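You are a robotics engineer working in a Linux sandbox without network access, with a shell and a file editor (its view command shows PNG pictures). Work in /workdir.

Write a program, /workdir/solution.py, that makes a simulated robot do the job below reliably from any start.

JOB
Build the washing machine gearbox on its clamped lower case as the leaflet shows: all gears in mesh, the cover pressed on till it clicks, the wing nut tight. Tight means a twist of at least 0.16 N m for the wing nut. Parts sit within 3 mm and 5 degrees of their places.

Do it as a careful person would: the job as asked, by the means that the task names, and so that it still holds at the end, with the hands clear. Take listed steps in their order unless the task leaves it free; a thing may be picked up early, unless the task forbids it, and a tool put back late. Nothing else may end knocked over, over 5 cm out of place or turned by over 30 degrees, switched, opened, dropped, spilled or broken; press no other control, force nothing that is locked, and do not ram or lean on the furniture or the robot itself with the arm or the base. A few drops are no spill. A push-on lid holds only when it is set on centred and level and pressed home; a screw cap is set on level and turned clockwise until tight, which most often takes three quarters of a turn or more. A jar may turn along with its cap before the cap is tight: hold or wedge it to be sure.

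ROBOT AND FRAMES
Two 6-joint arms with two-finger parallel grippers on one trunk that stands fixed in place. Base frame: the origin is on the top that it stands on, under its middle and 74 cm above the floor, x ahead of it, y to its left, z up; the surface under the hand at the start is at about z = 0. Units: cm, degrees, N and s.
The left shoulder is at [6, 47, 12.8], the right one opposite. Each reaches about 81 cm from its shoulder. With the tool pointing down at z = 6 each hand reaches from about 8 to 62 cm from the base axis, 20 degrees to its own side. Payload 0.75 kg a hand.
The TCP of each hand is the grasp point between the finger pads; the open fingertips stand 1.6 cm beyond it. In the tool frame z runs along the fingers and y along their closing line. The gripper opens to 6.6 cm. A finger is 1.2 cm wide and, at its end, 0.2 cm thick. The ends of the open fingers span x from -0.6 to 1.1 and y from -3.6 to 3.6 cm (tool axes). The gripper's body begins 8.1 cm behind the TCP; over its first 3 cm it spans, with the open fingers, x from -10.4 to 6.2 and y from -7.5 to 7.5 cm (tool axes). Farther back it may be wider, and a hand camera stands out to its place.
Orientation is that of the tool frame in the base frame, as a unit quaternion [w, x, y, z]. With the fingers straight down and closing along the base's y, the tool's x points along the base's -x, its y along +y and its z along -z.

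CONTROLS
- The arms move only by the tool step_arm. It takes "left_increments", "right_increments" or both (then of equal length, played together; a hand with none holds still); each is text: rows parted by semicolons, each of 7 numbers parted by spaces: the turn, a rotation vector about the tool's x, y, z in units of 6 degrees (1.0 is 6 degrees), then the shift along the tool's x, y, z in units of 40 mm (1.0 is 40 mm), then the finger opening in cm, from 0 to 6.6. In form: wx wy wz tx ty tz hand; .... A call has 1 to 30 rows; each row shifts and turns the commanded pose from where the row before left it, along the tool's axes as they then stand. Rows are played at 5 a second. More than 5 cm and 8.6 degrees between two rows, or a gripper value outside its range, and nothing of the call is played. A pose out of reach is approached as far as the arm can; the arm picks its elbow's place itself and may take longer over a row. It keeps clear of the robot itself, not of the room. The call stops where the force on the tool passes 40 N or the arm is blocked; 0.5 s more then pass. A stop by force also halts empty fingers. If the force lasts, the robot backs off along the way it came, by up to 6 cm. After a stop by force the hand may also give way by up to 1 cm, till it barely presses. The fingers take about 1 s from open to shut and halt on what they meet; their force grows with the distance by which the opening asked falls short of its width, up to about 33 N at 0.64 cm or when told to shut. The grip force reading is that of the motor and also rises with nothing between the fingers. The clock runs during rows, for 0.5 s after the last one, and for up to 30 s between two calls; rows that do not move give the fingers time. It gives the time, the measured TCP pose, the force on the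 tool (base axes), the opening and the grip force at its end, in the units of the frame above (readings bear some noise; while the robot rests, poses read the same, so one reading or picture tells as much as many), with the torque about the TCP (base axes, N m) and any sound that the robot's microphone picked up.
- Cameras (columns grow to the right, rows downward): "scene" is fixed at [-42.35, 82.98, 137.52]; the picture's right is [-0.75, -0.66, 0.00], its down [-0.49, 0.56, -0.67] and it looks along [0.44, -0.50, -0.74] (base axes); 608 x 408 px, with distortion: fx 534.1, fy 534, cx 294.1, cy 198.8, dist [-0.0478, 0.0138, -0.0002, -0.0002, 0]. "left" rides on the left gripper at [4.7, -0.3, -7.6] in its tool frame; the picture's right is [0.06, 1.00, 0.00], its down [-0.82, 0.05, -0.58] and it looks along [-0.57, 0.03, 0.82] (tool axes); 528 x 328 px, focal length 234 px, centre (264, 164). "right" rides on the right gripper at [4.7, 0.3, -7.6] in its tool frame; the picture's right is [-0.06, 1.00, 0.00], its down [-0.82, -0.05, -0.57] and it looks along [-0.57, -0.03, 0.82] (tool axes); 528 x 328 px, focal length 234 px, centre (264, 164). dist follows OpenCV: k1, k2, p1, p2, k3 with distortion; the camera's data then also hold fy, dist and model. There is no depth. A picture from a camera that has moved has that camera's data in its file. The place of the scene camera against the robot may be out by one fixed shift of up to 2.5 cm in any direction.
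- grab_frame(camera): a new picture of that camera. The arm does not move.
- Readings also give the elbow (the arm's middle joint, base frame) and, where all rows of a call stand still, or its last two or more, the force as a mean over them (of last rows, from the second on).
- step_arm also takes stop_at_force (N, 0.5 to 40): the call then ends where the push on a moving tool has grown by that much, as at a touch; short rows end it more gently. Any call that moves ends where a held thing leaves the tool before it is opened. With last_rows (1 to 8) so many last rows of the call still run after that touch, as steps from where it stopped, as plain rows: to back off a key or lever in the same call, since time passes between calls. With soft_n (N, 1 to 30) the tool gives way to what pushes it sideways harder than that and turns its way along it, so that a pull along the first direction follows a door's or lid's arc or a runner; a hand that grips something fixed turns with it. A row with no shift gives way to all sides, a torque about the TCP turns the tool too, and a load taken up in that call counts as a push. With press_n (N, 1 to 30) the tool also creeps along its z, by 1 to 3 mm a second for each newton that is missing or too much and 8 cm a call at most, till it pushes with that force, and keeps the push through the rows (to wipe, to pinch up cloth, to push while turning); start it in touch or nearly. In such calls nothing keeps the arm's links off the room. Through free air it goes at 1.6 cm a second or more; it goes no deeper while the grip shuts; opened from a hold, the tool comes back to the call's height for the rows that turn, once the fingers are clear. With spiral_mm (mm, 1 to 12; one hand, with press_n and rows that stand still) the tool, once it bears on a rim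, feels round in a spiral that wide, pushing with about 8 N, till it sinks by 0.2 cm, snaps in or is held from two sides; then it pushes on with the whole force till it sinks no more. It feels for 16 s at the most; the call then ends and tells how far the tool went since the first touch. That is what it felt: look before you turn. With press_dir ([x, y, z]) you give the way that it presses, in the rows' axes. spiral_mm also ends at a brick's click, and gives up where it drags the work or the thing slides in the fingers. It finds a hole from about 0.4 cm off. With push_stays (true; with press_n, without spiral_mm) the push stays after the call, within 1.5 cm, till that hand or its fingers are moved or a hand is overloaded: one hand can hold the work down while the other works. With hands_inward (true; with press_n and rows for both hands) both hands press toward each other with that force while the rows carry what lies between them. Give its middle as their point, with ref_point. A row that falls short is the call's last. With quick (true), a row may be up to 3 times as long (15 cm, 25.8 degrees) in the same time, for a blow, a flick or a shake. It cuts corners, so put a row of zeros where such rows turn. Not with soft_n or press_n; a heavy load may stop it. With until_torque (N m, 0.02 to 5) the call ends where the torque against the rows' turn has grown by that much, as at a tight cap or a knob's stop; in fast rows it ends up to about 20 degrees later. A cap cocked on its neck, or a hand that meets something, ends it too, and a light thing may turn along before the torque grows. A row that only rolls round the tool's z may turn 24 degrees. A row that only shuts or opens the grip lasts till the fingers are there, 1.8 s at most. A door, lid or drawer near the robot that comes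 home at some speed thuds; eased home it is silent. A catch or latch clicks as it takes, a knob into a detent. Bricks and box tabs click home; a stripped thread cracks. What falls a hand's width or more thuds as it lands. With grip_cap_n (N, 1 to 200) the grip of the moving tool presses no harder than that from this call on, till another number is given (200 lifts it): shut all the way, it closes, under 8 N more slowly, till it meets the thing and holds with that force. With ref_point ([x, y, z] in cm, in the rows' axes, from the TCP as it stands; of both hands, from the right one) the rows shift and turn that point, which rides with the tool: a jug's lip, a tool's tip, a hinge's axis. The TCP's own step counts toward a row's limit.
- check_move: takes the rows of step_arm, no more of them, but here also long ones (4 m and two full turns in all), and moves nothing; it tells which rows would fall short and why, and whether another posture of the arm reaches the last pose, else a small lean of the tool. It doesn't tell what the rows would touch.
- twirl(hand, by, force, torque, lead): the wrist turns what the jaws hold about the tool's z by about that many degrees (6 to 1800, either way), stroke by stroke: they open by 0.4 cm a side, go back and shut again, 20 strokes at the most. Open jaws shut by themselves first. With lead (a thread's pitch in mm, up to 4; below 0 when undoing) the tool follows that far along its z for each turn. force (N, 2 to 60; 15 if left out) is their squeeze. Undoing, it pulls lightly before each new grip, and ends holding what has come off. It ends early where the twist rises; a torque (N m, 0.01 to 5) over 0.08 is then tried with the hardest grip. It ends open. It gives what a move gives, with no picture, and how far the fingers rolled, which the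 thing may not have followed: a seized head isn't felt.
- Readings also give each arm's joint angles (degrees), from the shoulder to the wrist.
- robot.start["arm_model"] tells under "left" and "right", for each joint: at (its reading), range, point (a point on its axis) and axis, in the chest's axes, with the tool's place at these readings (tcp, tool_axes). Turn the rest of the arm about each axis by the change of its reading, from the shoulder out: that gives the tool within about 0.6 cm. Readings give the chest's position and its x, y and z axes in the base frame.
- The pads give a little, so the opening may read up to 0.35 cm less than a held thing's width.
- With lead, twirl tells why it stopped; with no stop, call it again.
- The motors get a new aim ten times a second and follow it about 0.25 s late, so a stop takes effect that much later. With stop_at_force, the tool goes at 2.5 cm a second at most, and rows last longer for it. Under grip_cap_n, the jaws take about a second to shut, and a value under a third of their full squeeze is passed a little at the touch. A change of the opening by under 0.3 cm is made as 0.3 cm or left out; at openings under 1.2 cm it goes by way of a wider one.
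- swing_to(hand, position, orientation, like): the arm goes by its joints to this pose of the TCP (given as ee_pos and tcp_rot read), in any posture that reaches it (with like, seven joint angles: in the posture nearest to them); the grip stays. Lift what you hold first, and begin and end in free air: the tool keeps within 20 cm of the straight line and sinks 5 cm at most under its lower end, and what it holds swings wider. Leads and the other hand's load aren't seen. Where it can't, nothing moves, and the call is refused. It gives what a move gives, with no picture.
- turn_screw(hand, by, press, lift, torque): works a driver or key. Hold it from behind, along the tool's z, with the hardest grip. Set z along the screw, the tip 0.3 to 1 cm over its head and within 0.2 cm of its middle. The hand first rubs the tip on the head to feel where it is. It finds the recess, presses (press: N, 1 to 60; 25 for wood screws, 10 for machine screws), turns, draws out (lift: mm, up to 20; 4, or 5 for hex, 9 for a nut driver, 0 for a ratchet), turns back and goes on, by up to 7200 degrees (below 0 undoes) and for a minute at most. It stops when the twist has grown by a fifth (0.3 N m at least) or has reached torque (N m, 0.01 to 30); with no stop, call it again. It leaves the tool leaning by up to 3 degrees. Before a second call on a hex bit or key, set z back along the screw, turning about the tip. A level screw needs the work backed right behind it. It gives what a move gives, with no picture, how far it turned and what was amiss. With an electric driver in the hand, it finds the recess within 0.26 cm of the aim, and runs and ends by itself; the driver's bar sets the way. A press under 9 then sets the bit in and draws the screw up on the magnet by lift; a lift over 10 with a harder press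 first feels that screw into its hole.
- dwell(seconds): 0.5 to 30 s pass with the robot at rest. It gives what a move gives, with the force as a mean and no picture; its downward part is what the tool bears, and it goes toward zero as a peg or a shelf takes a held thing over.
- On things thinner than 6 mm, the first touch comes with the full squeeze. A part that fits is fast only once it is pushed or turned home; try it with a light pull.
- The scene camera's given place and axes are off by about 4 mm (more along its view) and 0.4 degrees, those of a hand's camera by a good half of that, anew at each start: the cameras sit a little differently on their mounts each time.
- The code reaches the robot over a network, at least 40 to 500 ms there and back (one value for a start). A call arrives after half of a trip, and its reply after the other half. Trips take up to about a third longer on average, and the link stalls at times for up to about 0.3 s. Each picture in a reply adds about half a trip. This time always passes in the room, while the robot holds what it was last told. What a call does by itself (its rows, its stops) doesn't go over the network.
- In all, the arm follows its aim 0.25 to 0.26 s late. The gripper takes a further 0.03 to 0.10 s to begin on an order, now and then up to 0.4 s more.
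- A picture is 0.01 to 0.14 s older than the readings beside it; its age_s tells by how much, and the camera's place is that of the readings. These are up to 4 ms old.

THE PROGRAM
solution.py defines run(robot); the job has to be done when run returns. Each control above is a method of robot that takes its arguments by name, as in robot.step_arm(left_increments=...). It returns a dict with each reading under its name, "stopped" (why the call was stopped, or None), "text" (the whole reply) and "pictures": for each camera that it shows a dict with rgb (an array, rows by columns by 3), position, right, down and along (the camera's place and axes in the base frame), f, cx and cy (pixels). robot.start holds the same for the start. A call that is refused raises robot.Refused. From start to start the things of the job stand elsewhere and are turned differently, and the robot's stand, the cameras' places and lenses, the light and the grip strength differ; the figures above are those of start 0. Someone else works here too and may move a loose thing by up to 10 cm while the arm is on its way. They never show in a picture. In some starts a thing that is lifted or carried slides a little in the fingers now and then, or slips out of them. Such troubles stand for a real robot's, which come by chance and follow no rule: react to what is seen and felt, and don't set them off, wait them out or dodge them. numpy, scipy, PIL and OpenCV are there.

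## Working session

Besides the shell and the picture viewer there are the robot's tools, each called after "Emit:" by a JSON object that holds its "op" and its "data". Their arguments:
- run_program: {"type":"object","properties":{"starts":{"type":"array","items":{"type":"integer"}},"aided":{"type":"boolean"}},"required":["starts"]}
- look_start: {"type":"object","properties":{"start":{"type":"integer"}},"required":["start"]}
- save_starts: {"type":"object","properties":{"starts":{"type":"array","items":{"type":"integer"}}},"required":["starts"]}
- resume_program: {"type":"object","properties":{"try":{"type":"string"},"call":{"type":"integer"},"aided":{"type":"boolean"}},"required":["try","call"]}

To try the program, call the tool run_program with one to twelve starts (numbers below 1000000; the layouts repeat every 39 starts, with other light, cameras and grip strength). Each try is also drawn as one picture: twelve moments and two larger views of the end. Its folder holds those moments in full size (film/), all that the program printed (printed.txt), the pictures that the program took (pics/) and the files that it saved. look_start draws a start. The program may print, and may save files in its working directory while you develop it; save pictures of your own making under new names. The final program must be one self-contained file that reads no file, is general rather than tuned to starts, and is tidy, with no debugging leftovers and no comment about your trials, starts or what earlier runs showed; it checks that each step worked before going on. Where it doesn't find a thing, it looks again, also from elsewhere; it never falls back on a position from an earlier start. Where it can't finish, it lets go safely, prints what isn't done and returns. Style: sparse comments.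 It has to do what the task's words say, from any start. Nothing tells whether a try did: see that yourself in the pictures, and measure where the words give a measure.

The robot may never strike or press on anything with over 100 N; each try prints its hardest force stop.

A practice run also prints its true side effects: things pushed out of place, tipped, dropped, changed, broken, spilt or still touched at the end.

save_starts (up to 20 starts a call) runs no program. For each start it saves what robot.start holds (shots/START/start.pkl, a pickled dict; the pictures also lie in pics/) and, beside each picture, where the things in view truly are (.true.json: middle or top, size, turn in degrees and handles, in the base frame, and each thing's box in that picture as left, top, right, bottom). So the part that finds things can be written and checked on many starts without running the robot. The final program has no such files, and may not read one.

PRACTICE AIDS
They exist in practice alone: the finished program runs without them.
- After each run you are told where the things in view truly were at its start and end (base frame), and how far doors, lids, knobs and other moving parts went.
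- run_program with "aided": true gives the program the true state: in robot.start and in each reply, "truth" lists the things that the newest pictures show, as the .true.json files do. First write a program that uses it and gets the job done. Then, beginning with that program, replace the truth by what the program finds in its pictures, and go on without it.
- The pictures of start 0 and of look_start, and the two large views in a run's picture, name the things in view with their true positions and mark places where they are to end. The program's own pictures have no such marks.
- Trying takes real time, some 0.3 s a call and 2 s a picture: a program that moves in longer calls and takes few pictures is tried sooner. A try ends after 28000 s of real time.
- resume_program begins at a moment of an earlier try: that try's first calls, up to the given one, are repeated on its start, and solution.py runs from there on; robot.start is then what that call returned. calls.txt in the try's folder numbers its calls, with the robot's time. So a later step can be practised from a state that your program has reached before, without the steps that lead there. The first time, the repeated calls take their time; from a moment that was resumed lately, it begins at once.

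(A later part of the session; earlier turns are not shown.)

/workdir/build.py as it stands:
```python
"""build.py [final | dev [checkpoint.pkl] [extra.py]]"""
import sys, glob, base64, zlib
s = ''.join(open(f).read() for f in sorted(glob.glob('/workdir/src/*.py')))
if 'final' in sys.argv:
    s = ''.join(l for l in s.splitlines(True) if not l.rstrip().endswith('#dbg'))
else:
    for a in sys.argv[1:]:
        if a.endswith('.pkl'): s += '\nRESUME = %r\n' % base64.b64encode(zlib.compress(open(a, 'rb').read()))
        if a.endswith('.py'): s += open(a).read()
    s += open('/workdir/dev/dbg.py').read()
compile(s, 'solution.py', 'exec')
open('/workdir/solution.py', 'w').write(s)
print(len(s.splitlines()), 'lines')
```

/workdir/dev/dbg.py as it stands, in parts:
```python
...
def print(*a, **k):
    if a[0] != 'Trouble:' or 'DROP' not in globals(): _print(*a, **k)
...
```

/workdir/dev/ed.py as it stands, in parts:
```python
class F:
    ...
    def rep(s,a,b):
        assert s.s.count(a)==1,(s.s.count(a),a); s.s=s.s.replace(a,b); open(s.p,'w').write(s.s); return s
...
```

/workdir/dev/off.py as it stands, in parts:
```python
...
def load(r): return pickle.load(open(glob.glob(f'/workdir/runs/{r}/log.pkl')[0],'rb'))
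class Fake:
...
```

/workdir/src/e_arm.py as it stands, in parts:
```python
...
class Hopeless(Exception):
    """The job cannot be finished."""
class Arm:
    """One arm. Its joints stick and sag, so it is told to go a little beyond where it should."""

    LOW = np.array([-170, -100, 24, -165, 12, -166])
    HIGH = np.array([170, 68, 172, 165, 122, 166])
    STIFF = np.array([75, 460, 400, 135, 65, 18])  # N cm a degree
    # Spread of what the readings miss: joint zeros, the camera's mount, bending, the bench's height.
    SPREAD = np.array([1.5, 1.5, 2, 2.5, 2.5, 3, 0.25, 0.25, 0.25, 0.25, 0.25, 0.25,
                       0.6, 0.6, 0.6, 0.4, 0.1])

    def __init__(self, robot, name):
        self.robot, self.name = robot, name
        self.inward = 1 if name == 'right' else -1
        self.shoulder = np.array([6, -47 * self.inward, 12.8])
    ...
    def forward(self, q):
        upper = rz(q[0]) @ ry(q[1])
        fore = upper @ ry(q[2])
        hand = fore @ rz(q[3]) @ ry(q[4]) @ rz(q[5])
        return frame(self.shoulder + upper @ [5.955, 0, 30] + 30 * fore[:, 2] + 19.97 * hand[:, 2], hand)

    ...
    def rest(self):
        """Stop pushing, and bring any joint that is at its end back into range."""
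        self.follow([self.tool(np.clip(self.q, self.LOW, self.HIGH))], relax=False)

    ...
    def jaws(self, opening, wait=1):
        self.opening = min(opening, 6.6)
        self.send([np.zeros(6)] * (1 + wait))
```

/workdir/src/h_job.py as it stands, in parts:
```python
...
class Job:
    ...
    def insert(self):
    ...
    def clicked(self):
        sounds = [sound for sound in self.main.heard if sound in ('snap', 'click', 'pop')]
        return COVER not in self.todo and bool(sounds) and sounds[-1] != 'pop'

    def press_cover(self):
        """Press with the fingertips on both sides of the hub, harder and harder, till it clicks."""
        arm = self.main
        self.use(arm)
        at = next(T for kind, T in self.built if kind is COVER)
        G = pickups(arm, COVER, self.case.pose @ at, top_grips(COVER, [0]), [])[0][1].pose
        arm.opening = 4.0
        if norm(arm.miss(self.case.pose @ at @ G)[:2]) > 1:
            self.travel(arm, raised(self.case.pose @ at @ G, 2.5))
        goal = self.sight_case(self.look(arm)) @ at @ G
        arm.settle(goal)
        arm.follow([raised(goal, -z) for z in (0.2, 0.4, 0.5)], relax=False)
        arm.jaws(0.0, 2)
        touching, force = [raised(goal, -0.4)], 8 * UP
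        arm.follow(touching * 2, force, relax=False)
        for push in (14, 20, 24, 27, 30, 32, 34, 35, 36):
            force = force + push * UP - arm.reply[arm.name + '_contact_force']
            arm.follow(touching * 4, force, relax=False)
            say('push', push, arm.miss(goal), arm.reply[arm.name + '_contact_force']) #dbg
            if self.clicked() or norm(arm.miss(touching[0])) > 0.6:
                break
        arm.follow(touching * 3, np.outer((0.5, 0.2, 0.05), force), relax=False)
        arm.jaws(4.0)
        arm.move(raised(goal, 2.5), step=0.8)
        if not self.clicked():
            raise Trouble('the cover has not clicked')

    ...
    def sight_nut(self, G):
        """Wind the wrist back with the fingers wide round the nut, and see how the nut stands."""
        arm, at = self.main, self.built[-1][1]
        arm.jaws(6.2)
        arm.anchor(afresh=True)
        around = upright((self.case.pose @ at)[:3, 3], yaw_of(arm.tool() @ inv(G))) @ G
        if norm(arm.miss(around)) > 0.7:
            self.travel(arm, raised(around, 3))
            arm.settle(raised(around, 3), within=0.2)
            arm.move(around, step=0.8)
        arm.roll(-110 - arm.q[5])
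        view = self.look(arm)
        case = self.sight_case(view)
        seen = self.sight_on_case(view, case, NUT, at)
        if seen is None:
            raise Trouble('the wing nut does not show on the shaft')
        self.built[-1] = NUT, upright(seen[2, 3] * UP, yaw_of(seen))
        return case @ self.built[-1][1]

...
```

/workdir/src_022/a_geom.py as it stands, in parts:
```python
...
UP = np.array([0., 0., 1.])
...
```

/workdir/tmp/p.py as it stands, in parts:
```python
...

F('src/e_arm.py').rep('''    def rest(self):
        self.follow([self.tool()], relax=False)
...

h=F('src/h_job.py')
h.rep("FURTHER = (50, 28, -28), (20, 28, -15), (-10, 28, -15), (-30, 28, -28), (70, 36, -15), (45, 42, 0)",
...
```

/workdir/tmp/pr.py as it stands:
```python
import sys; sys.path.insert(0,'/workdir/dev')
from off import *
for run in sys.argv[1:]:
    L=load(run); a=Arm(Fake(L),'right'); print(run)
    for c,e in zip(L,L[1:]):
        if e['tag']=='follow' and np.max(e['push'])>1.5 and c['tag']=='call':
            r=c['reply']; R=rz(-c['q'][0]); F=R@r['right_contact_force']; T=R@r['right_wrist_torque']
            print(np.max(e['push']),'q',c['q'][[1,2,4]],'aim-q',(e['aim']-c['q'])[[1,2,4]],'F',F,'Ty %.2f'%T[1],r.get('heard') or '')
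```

```bash
cd /workdir && python3 tmp/pr.py 023_start49 022_start49 022_start52; cat dev/off.py | head -30
```

```text
023_start49
8.0 q [29.01 77.42 70.94] aim-q [-0.51  0.05  0.31] F [3.75 0.67 5.5 ] Ty -0.02 
16.5 q [28.93 77.6  70.67] aim-q [ 0.43  0.22 -0.59] F [ 1.39 -2.75 14.6 ] Ty 0.50 
21.9 q [28.93 77.57 70.64] aim-q [ 0.99  0.53 -0.96] F [-5.76  5.87 16.5 ] Ty 0.28 
29.4 q [29.07 77.54 70.59] aim-q [1.73 1.54 1.01] F [ 20.45 -14.36  17.3 ] Ty 0.29 snap
14.7 q [29.07 77.45 70.78] aim-q [-1.26 -0.46  0.43] F [ -1.22  -0.88 -10.4 ] Ty -0.44 
022_start49
2 q [29.   77.46 70.89] aim-q [-0.05  0.17 -0.2 ] F [-2.12 -0.74  7.9 ] Ty 0.02 
10 q [28.98 77.44 71.  ] aim-q [-1.55 -0.24  0.61] F [ 5.89 -0.   -1.7 ] Ty -0.19 
17 q [28.87 77.59 70.89] aim-q [-0.37  0.12  0.78] F [12.89 -0.26  4.9 ] Ty 0.12 
23 q [29.07 77.33 71.18] aim-q [2.01 0.83 0.56] F [ 0.51  0.17 18.  ] Ty -0.31 
28 q [29.05 77.34 71.18] aim-q [0.24 1.27 0.6 ] F [17.03 -0.04 12.6 ] Ty 0.03 
32 q [29.07 77.31 71.19] aim-q [0.65 1.5  0.62] F [20.88  0.2  16.6 ] Ty 0.18 
36 q [28.83 77.73 70.71] aim-q [1.31 1.54 1.14] F [24.52 -0.37 20.5 ] Ty 0.27 
022_start52
2 q [22.6  87.98 66.65] aim-q [-0.03  0.31 -0.2 ] F [ 3.09  0.73 13.8 ] Ty 0.24 
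10 q [22.47 88.08 66.76] aim-q [-1.16 -0.25  0.4 ] F [ 2.71  0.57 -3.1 ] Ty -0.24 
17 q [22.63 88.02 66.74] aim-q [0.74 0.33 0.49] F [ 3.03  0.81 11.8 ] Ty -0.18 
23 q [22.6  88.01 66.76] aim-q [-0.33  0.76  0.52] F [11.42  0.05  8.7 ] Ty 0.05 
28 q [22.53 88.18 66.53] aim-q [0.24 0.95 0.81] F [11.59  1.32  9.4 ] Ty -0.19 
32 q [22.58 88.13 66.61] aim-q [1.2  1.3  0.77] F [ 8.83  0.98 16.6 ] Ty -0.20 
36 q [22.54 88.2  66.49] aim-q [1.02 1.51 0.92] F [16.77  1.13 20.9 ] Ty 0.11 
40 q [22.59 88.14 66.58] aim-q [1.66 1.86 0.88] F [18.86  1.87 23.3 ] Ty 0.07 
44 q [22.51 88.4  66.15] aim-q [1.85 1.89 1.35] F [25.74  0.41 25.2 ] Ty 0.31 snap
22.0 q [22.52 88.3  66.31] aim-q [-1.28 -0.96  0.77] F [ -4.24   0.27 -10.5 ] Ty -0.48 
"""offline helpers"""
import sys,glob,pickle,time
sys.path.insert(0,'/workdir/dev')
from plot import plot,grid
for f in sorted(glob.glob('/workdir/src/*.py')): exec(compile(open(f).read(),f,'exec'))
np.set_printoptions(precision=2,suppress=True,linewidth=200)
LOG=[]
def note(tag,**k): LOG.append(dict(tag=tag,**k))
def load(r): return pickle.load(open(glob.glob(f'/workdir/runs/{r}/log.pkl')[0],'rb'))
class Fake:
    def __init__(s,L): s.start=L[0]['start']
def draw(rgb,fit,size=300,label='',whole=False):
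    if 'drawn' not in fit: return np.zeros((8,8,3),np.uint8)
    uv,w=fit['drawn']; lo=np.clip(uv.min(0)-10,0,[500,300]).astype(int); hi=np.clip(uv.max(0)+11,lo+10,[528,328]).astype(int)
    if whole: lo,hi=np.array([0,0]),np.array([528,328])
    sc=size/max(hi-lo)
    im=(255*(rgb[lo[1]:hi[1],lo[0]:hi[0],::-1]/255.)**.7).astype(np.uint8); im=cv2.resize(im,None,fx=sc,fy=sc,interpolation=cv2.INTER_CUBIC)
    for p,ww in zip(uv,w): cv2.circle(im,tuple(np.round((p-lo+.5)*sc-.5).astype(int).tolist()),int(sc>2.5),(255,0,0) if ww>.5 else (0,0,255),-1)
    im=im[::-1,::-1].copy(); cv2.putText(im,label,(2,13),0,.45,(255,255,255),1); return im
import io
TRUTH={}; SPY=None
def say(*a): print(*a)
def truth_gap(*a): return ''
class _U(pickle.Unpickler):
    def persistent_load(s,k): return globals()[k[1:]]
def job_from(b):
    job=_U(io.BytesIO(b)).load()[0]
    for a in job.arms: a.__dict__.setdefault('failed',[])
    return job
def unpack(job,d):
```

```bash
cd /workdir && cat dev/dbg.py && cat dev/e9.py && cat dev/ed.py
```

```text
import pickle, traceback, time, base64, zlib, io
LOG = []
np.set_printoptions(precision=2, suppress=True, linewidth=200)
TRUTH = {}
OUT = open('say.txt', 'w')
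def note(tag, **k):
    if 'reply' in k: k['reply'] = {a: b for a, b in k['reply'].items() if a not in ('pictures', 'truth')}
    LOG.append(dict(tag=tag, **k))
def say(*a):
    print('[%d %.0fs]' % (SPY.n, SPY.t), *a, file=OUT, flush=True)
def truth_gap(kind, T, case=None):
    """truth less estimate (relative to the case if given): x y z, yaw, true tilt"""
    c = [t for t in TRUTH.get('now') or [] if kind.name in t['name']]
    if not c: return ''
    mid = apply(T, [0, 0, kind.height / 2])
    t = min(c, key=lambda t: norm(mid - t['centre']))
    d, y = t['centre'] - mid, t['yaw'] - yaw_of(T)
    if case is not None and 'case' in TRUTH:
        d[:2] -= np.array(TRUTH['case']['centre'][:2]) - case[:2, 3]; y -= wrap(TRUTH['case']['yaw'] - yaw_of(case), 180)
    return '{T %s yaw %.0f tilt %s/%.1f foot %s}' % (d, wrap(y, kind.period), t['tilt'], tilt_of(T), t['foot_top_z'][0])
def sample(job, kind, near, views, before):
    def pack(v): return dict(rgb=v.rgb.astype(np.uint8), f=v.f, cx=v.centre[0] + .5, cy=v.centre[1] + .5, arm=v.arm.name, q=v.q, width=v.width, tool=v.tool, camera=v.camera)
    b = io.BytesIO(); _P(b, 2).dump((job, SPY.n, TRUTH))
    pics = [e for e in LOG if e['tag'] == 'pic'][-2:]
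    pickle.dump(dict(job=b.getvalue(), kind=kind.name, near=near, views=[pack(v) for v in views], before=before and [pack(v) for v in before], truth=sum((e['truth'] or [] for e in pics), [])), open('sample_%d.pkl' % SPY.n, 'wb'))
def extra_text(r):
    return [l for l in r['text'].split('\n') if not l.startswith(('t:', 'left_', 'right_', 'chest', 'left joints', 'right joints'))]
class Spy:
    def __init__(s, robot): s.robot = robot; s.start = robot.start; s.Refused = robot.Refused; s.n = 0; s.t = 0; s.t0 = time.time()
    def __getattr__(s, name):
        f = getattr(s.robot, name)
        def g(**k):
            if time.time() - s.t0 > 4500: raise SystemExit('wall cap')
            try: r = f(**k)
            except s.Refused as e:
                s.n += 1; say('REFUSED', name, e); raise
            s.n += 1; s.t = r.get('t', s.t)
            if name == 'grab_frame':
                note('pic', n=s.n, cam=k['camera'], pic=r['pictures'][k['camera']], truth=r.get('truth'))
                TRUTH['now'] = r.get('truth')
                for t in r.get('truth') or []:
                    if 'lower case' in t['name']: TRUTH['case'] = t
            elif extra_text(r) or r['stopped']: say('TEXT', r['stopped'], extra_text(r))
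            return r
        return g
class _P(pickle.Pickler):
    def persistent_id(s, o):
        if isinstance(o, Kind): return 'K' + [k for k, v in globals().items() if v is o][0]
        if isinstance(o, Spy): return 'KSPY'
        if isinstance(o, type) and globals().get(o.__name__) is o and o.__module__ == Job.__module__: return 'K' + o.__name__
class _U(pickle.Unpickler):
    def persistent_load(s, k): return globals()[k[1:]]
def checkpoint(job, tag=''):
    b = io.BytesIO(); _P(b, 2).dump((job, SPY.n, TRUTH))
    open('ck_%d.pkl' % SPY.n, 'wb').write(b.getvalue())
    say('==== checkpoint', tag or job.todo[0].name)
def _restore(self, robot):
    job, SPY.n, t = _U(io.BytesIO(zlib.decompress(base64.b64decode(RESUME)))).load(); TRUTH.update(t)
    self.__dict__.update(job.__dict__)
if 'RESUME' in globals(): Job.__init__ = _restore
_run = run
_print = print
def print(*a, **k):
    if a[0] != 'Trouble:' or 'DROP' not in globals(): _print(*a, **k)
def run(robot):
    global SPY
    SPY = Spy(robot)
    note('start', start={k: v for k, v in robot.start.items()})
    t0 = time.time()
    try: _run(SPY)
    except (Exception, SystemExit) as e: say(traceback.format_exc()); print('EXC', repr(e))
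    finally:
        print('wall %.0f cpu %.0f pics %d' % (time.time() - t0, time.process_time(), sum(e['tag'] == 'pic' for e in LOG)))
        pickle.dump(LOG, open('log.pkl', 'wb'))


_send, _insert = Arm.send, Job.insert
DROP = dict(at=None, done=set(), rng=None)
def _drop_insert(self):
    if DROP['rng'] is None: DROP['rng'] = np.random.default_rng(int(abs(self.case.pose[0, 3]) * 1e4))
    rng = DROP['rng']
    if len(self.built) not in DROP['done']:
        DROP['done'].add(len(self.built))
        DROP['at'] = (0, rng.uniform(0.35, 0.9)) if rng.random() < 0.75 else (rng.integers(1, 4), rng.random())
    try: _insert(self)
    finally: DROP['at'] = None
def _drop_send(self, rows, **o):
    if DROP['at'] and self.load and self.opening == 0:
        k, f = DROP['at']; DROP['at'] = (k - 1, f) if k else None
        if k == 0:
            n = int(f * len(rows)); key = self.name + '_increments'
            if n > 20: _send(self, rows[:n - 20]); rows, n = rows[n - 20:], 20
            self.load, load = None, self.load
            a = [self.text(rows[:n])[key]] * (n > 0); self.opening = 6.6 if load.kind is not RING else 3.0
            b = self.text((list(rows[n:]) + [np.zeros(6)] * 2)[:2] + [np.zeros(6)] * 5)[key]
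            self.aim = None
            try: self.call('step_arm', **{key: '; '.join(a + [b])})
            finally: self.load = load; load.grip = copy.copy(load.grip); load.grip.width = 9
            raise Trouble('forced drop')
    _send(self, rows, **o)
Arm.send, Job.insert = _drop_send, _drop_insert
class F:
    def __init__(s,p): s.p='/workdir/'+p; s.s=open(s.p).read()
    def rep(s,a,b):
        assert s.s.count(a)==1,(s.s.count(a),a); s.s=s.s.replace(a,b); open(s.p,'w').write(s.s); return s
    def cut(s,a,z,b):
        i=s.s.index(a); j=s.s.index(z,i+1) if z else len(s.s); s.s=s.s[:i]+b+s.s[j:]; open(s.p,'w').write(s.s); return s
```

```bash
cd /workdir && cat > tmp/pr2.py <<'E'
import sys; sys.path.insert(0,'/workdir/dev')
from off import *
X=[];Y=[]
for d in sorted(glob.glob('runs/02[123]_*')+glob.glob('runs/017_*')):
    try: L=load(d[5:])
    except Exception as e: continue
    a=Arm(Fake(L),'right')
    for c,e in zip(L,L[1:]):
        if e['tag']=='follow' and np.max(e['push'])>1.5 and c['tag']=='call' and c['arm']=='right':
            r=c['reply']; q=c['q']; T0=a.forward(q)
            J=[]
            for k in np.eye(6):
                T1=a.forward(q+0.01*k)
                J.append(np.r_[T1[:3,3]-T0[:3,3], Rotation.from_matrix(T1[:3,:3]@T0[:3,:3].T).as_rotvec()]/np.radians(0.01))
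            tau=np.array(J)@np.r_[r['right_contact_force'],100*np.array(r['right_wrist_torque'])]
            X.append(e['aim']-q); Y.append(-tau)
X=np.array(X);Y=np.array(Y);print(len(X))
for j in range(6):
    p=np.polyfit(X[:,j],Y[:,j],1); print(j,p,'res',np.std(Y[:,j]-np.polyval(p,X[:,j])),'sd',X[:,j].std(),Y[:,j].std())
A=np.c_[X,np.ones(len(X))]; B=np.linalg.lstsq(A,Y,rcond=None)[0]; print(B.T.round()); print((Y-A@B).std(0))
E
python3 tmp/pr2.py
```

```text
197
0 [245.92   0.78] res 41.56518058202946 sd 0.20176677864760503 64.72759494790157
1 [366.41 346.45] res 206.47637549790807 sd 1.3169648421048377 524.8630232966633
2 [563.93 230.16] res 175.03172701978642 sd 0.6579669801102473 410.26105205427905
3 [95.87 -1.79] res 20.2217278205679 sd 0.2353412468775371 30.29754503859272
4 [172.61  21.52] res 104.9459718670706 sd 0.38459796440485056 124.17978937450046
5 [11.41  0.89] res 5.784303385339139 sd 0.24932263895533452 6.445999968501523
[[ 224.   -0.   -6.   86.    4.  -45.    2.]
 [-102.  277.  288.   90.  -81.   54.  318.]
 [ -20.   86.  445.   45.  140.   53.  185.]
 [  32.    1.   -2.  102.    1.   31.   -1.]
 [  -2.  -59.  181.   32.  164.    7.   -8.]
 [ -13.    0.   -0.   11.   -2.   16.    1.]]
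[ 31.89 143.77 138.3   17.21  50.83   5.  ]
```

```bash
cd /workdir && grep -n "STIFF\|\.give(" src/*.py; python3 - <<'E'
import sys; sys.path.insert(0,'dev')
from ed import F
F('src/e_arm.py').rep("STIFF = np.array([75, 460, 400, 135, 65, 18])","STIFF = np.array([245, 430, 470, 100, 190, 15])")
h=F('src/h_job.py')
h.rep("force = force + push * UP - arm.reply[arm.name + '_contact_force']","force = force + [0.5, 0.5, 0.9] * (push * UP - arm.reply[arm.name + '_contact_force'])")
h.rep("""        arm, at = self.main, self.built[-1][1]
        arm.jaws(6.2)
""","""        arm, at = self.main, self.built[-1][1]
        if self.binding:
            arm.rest()
        arm.jaws(6.2)
""")
E
cat > dev/e10.py <<'E'


_step = Job.step
def _until_click(self):
    if self.clicked(): raise Hopeless('end of this exercise')
    _step(self)
Job.step = _until_click
E
python3 build.py runs/022_start49/ck_248.pkl dev/e10.py
```

```text
src/e_arm.py:18:    STIFF = np.array([75, 460, 400, 135, 65, 18])  # N cm a degree
src/e_arm.py:97:        return J @ force / self.STIFF
src/e_arm.py:164:            aims.append(calm + (self.give(goal, -force) if force.any() else way * (back - ahead) / 2))
2074 lines
```

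Emit:
{"op": "resume_program", "data": {"try": "022_start49", "call": 248, "aided": true}}

```text
start 49: the program ran to its end; ended at 589 s after 46 calls; force stops 0; side effects: none; picture: runs/024_start49/film.png
truly, at the start (base frame, cm): planet carrier middle [44.9, 7.2, 1.6], turned -93.0 degrees; planet gear middle [36.2, 9.5, 1.2], turned 75.0 degrees; planet gear middle [15.4, 12.2, 1.2], turned 11.0 degrees; planet gear middle [18.2, -4.3, 1.2], turned -39.0 degrees; planet gear middle [22.4, 7.2, 1.2], turned 156.0 degrees; sun gear shaft middle [29.9, 25.9, 4.0], turned 122.0 degrees; ring gear middle [48.3, 23.9, 0.8], turned -113.0 degrees; belt pulley middle [13.1, -31.7, 1.1], turned -143.0 degrees; gearbox cover middle [41.1, -33.1, 1.4], turned -102.0 degrees; wing nut middle [30.9, -8.4, 1.1], turned -128.0 degrees; white relay middle [37.7, 41.7, 1.9], turned -90.0 degrees; buzzer middle [42.7, 40.5, 1.8], turned -90.0 degrees; leaflet middle [61.9, -13.5, 13.3], turned -90.0 degrees; control card middle [42.7, 46.0, 2.5], turned -90.0 degrees; ceramic fuse middle [32.7, 47.5, 2.1], turned -90.0 degrees; rectifier module middle [37.7, 48.0, 2.1], turned -90.0 degrees
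truly, at the end (base frame, cm): sun gear shaft middle [38.7, -11.0, 7.0], turned 87.0 degrees; ring gear middle [38.7, -11.0, 3.8], turned -90.0 degrees; belt pulley middle [13.1, -31.7, 1.1], turned -143.0 degrees; gearbox cover middle [38.7, -11.0, 6.0], turned -90.0 degrees; wing nut middle [30.9, -8.4, 1.1], turned -128.0 degrees; control card middle [42.7, 46.0, 2.5], turned -90.0 degrees; buzzer middle [42.7, 40.5, 1.8], turned -90.0 degrees; white relay middle [37.7, 41.7, 1.9], turned -90.0 degrees; rectifier module middle [37.7, 48.0, 2.1], turned -90.0 degrees; black film capacitor middle [42.7, 53.0, 2.5], turned -90.0 degrees; pink parts block middle [37.7, 47.5, 1.2], turned -90.0 degrees; ceramic fuse middle [32.7, 47.5, 2.1], turned -90.0 degrees; blue can capacitor middle [37.7, 53.7, 2.4], turned -90.0 degrees; leaflet middle [61.9, -13.5, 13.3], turned -90.0 degrees; leaflet middle [63.8, 73.0, 13.3], turned -90.0 degrees
Giving up: end of this exercise
Not done: fitting the belt pulley, fitting the wing nut, tightening the wing nut
wall 103 cpu 8 pics 10
```

```bash
cd /workdir; grep " push " runs/024_start49/say.txt; python3 tmp/pr.py 024_start49
```

```text
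[287 574s] push 14 [-0.01 -0.02 -0.42] [3.5, 2.3, 12.1]
[288 576s] push 20 [-0.05 -0.01 -0.45] [3.7, 2.9, 20.5]
[289 577s] push 24 [-0.06 -0.01 -0.45] [0.5, -0.7, 20.1]
[290 579s] push 27 [-0.02 -0.01 -0.58] [4.1, 6.4, 26.3]
024_start49
8.0 q [29.01 77.41 71.17] aim-q [-0.47 -0.14  0.26] F [0.41 0.6  4.6 ] Ty -0.14 
16.46 q [28.99 77.42 71.25] aim-q [0.51 0.36 0.18] F [ 4.01 -1.2  12.1 ] Ty -0.11 
23.57 q [29.01 77.42 71.29] aim-q [ 1.27  0.67 -0.06] F [ 4.6  -0.96 20.5 ] Ty 0.21 
26.72 q [28.98 77.48 71.23] aim-q [ 1.63  0.66 -0.25] F [-0.21 -0.83 20.1 ] Ty 0.07 
32.93 q [28.9  77.87 70.66] aim-q [2.41 0.67 0.35] F [ 7.53  1.   26.3 ] Ty 0.35 snap
16.465 q [28.97 77.67 70.93] aim-q [-1.17 -0.82  0.46] F [ -4.72  -0.46 -10.  ] Ty -0.38 
```

```bash
cd /workdir && grep -l "40 N\|force" runs/022_*/say.txt; for d in runs/022_*; do echo $d $(grep -c " push " $d/say.txt) $(grep " push " $d/say.txt | tail -1); done; python3 build.py runs/022_start52/ck_261.pkl dev/e10.py
```

```text
runs/022_start49/say.txt
runs/022_start40 4 [324 676s] push 28 [ 0.05 0.05 -0.45] [7.1, 8.1, 29.2]
runs/022_start41 4 [347 831s] push 28 [-0.04 0. -0.4 ] [-0.8, -0.2, 26.5]
runs/022_start48 5 [301 650s] push 32 [-0.01 0.02 -0.46] [5.9, 5.9, 16.8]
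runs/022_start49 6 [292 584s] push 36 [-0.09 0.07 -0.43] [16.1, 18.5, 20.5]
runs/022_start51 4 [310 690s] push 28 [-0.04 -0.08 -0.47] [1.6, 1.4, 29.1]
runs/022_start52 8 [308 696s] push 44 [ 0. 0.01 -0.53] [15.3, 20.7, 25.2]
runs/022_start53 4 [296 612s] push 28 [ 0.09 0.04 -0.36] [-1.4, -1.1, 21.9]
runs/022_start54 4 [305 720s] push 28 [-0.04 0. -0.42] [4.6, 4.8, 25.1]
runs/022_start82 4 [292 582s] push 28 [-0.18 -0.14 -0.5 ] [3.2, 1.9, 27.2]
runs/022_start84 4 [292 599s] push 28 [-0.1 -0.07 -0.46] [2.8, 2.2, 27.4]
runs/022_start86 3 [322 744s] push 23 [-0.03 0.07 -0.38] [0.0, 2.0, 28.3]
runs/022_start89 6 [335 684s] push 36 [-0.07 0.05 -0.53] [3.8, 9.2, 25.5]
2074 lines
```

Emit:
{"op": "resume_program", "data": {"try": "022_start52", "call": 261, "aided": true}}

```text
start 52: the program ran to its end; ended at 699 s after 49 calls; force stops 0; side effects: none; picture: runs/025_start52/film.png
truly, at the start (base frame, cm): planet carrier middle [32.8, 2.8, 1.6], turned -83.0 degrees; planet gear middle [23.5, -23.1, 1.2], turned -13.0 degrees; planet gear middle [21.5, -2.8, 1.2], turned 157.0 degrees; planet gear middle [24.2, 10.3, 1.2], turned -150.0 degrees; planet gear middle [16.3, 9.7, 1.2], turned -20.0 degrees; sun gear shaft middle [32.4, 15.1, 4.0], turned -79.0 degrees; ring gear middle [47.6, 24.5, 0.8], turned -51.0 degrees; belt pulley middle [20.9, -12.6, 1.1], turned -5.0 degrees; gearbox cover middle [10.1, -28.6, 1.4], turned 109.0 degrees; wing nut middle [42.3, -7.4, 1.1], turned -128.0 degrees; leaflet middle [59.8, -10.4, 13.3], turned -89.0 degrees; buzzer middle [37.7, 40.5, 1.8], turned -90.0 degrees; white relay middle [32.7, 41.7, 1.9], turned -90.0 degrees; control card middle [37.7, 46.0, 2.5], turned -90.0 degrees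; pink parts block middle [32.7, 47.5, 1.2], turned -90.0 degrees
truly, at the end (base frame, cm): planet carrier middle [33.7, -11.0, 3.8], turned -89.0 degrees; sun gear shaft middle [33.7, -11.0, 7.0], turned -115.0 degrees; ring gear middle [33.7, -11.0, 3.8], turned -90.0 degrees; belt pulley middle [20.9, -12.6, 1.1], turned -5.0 degrees; gearbox cover middle [33.7, -11.0, 6.0], turned 90.0 degrees; wing nut middle [42.3, -7.4, 1.1], turned -128.0 degrees; buzzer middle [37.7, 40.5, 1.8], turned -90.0 degrees; pink parts block middle [32.7, 47.5, 1.2], turned -90.0 degrees; leaflet middle [59.8, -10.4, 13.3], turned -89.0 degrees; leaflet middle [58.8, 73.0, 13.3], turned -90.0 degrees
Giving up: end of this exercise
Not done: fitting the belt pulley, fitting the wing nut, tightening the wing nut
wall 126 cpu 9 pics 11
```

```bash
cd /workdir; grep " push " runs/025_start52/say.txt; python3 tmp/pr.py 025_start52
```

```text
[303 682s] push 14 [-0.03 -0.13 -0.4 ] [1.9, 4.3, 15.8]
[304 684s] push 20 [-0.03 -0.12 -0.41] [-0.4, -1.2, 14.7]
[305 686s] push 24 [-0.04 -0.1  -0.44] [0.8, 2.3, 24.2]
[306 688s] push 27 [-0.   -0.1  -0.52] [3.5, 4.4, 30.8]
025_start52
8.0 q [22.26 88.46 66.55] aim-q [-0.24 -0.2   0.17] F [-0.36 -0.02  0.8 ] Ty -0.32 
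19.88 q [22.35 88.39 66.64] aim-q [0.93 0.6  0.14] F [ 4.57  1.11 15.8 ] Ty 0.02 
23.659999999999997 q [22.38 88.38 66.63] aim-q [ 1.27  0.69 -0.09] F [-1.2  -0.41 14.7 ] Ty -0.17 
32.03 q [22.41 88.38 66.59] aim-q [2.14 1.25 0.04] F [ 2.31  0.76 24.2 ] Ty -0.06 
34.550000000000004 q [22.45 88.49 66.34] aim-q [2.35 1.21 0.17] F [ 5.62 -0.1  30.8 ] Ty 0.43 snap
17.275000000000002 q [22.4  88.51 66.37] aim-q [-1.05 -0.65  0.31] F [-4.72  0.41 -9.1 ] Ty -0.49 
```

```bash
cd /workdir && rm -rf src_026 && cp -r src src_026 && python3 build.py final && grep -n "dbg\|truth\|say(\|note(\|open(\|pickle" solution.py; awk 'length>120' solution.py | wc -l; python3 -m pyflakes solution.py 2>&1 | head; sed -n 1,30p solution.py; md5sum solution.py
```

```text
1954 lines
0
python3.13: No module named pyflakes
import copy
import itertools
import operator
import re

import cv2
import numpy as np
from scipy.spatial import ConvexHull
from scipy.spatial.transform import Rotation

# ---------------------------------------------------------------- poses (cm, degrees)

UP = np.array([0., 0., 1.])
DOWN = np.diag([-1., 1., -1.])
TIP = np.array([0.35, 0., 1.56])  # midway between the fingertips, in the tool frame
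norm, inv, first = np.linalg.norm, np.linalg.inv, operator.itemgetter(0)


def rot(v):
    return cv2.Rodrigues(np.radians(np.asarray(v, float)))[0]


def unrot(R):
    return Rotation.from_matrix(R).as_rotvec(degrees=True)


def rx(a):
    return rot([a, 0, 0])


32e2e0442abe2fe31ae87b96d21f6b59  solution.py
```

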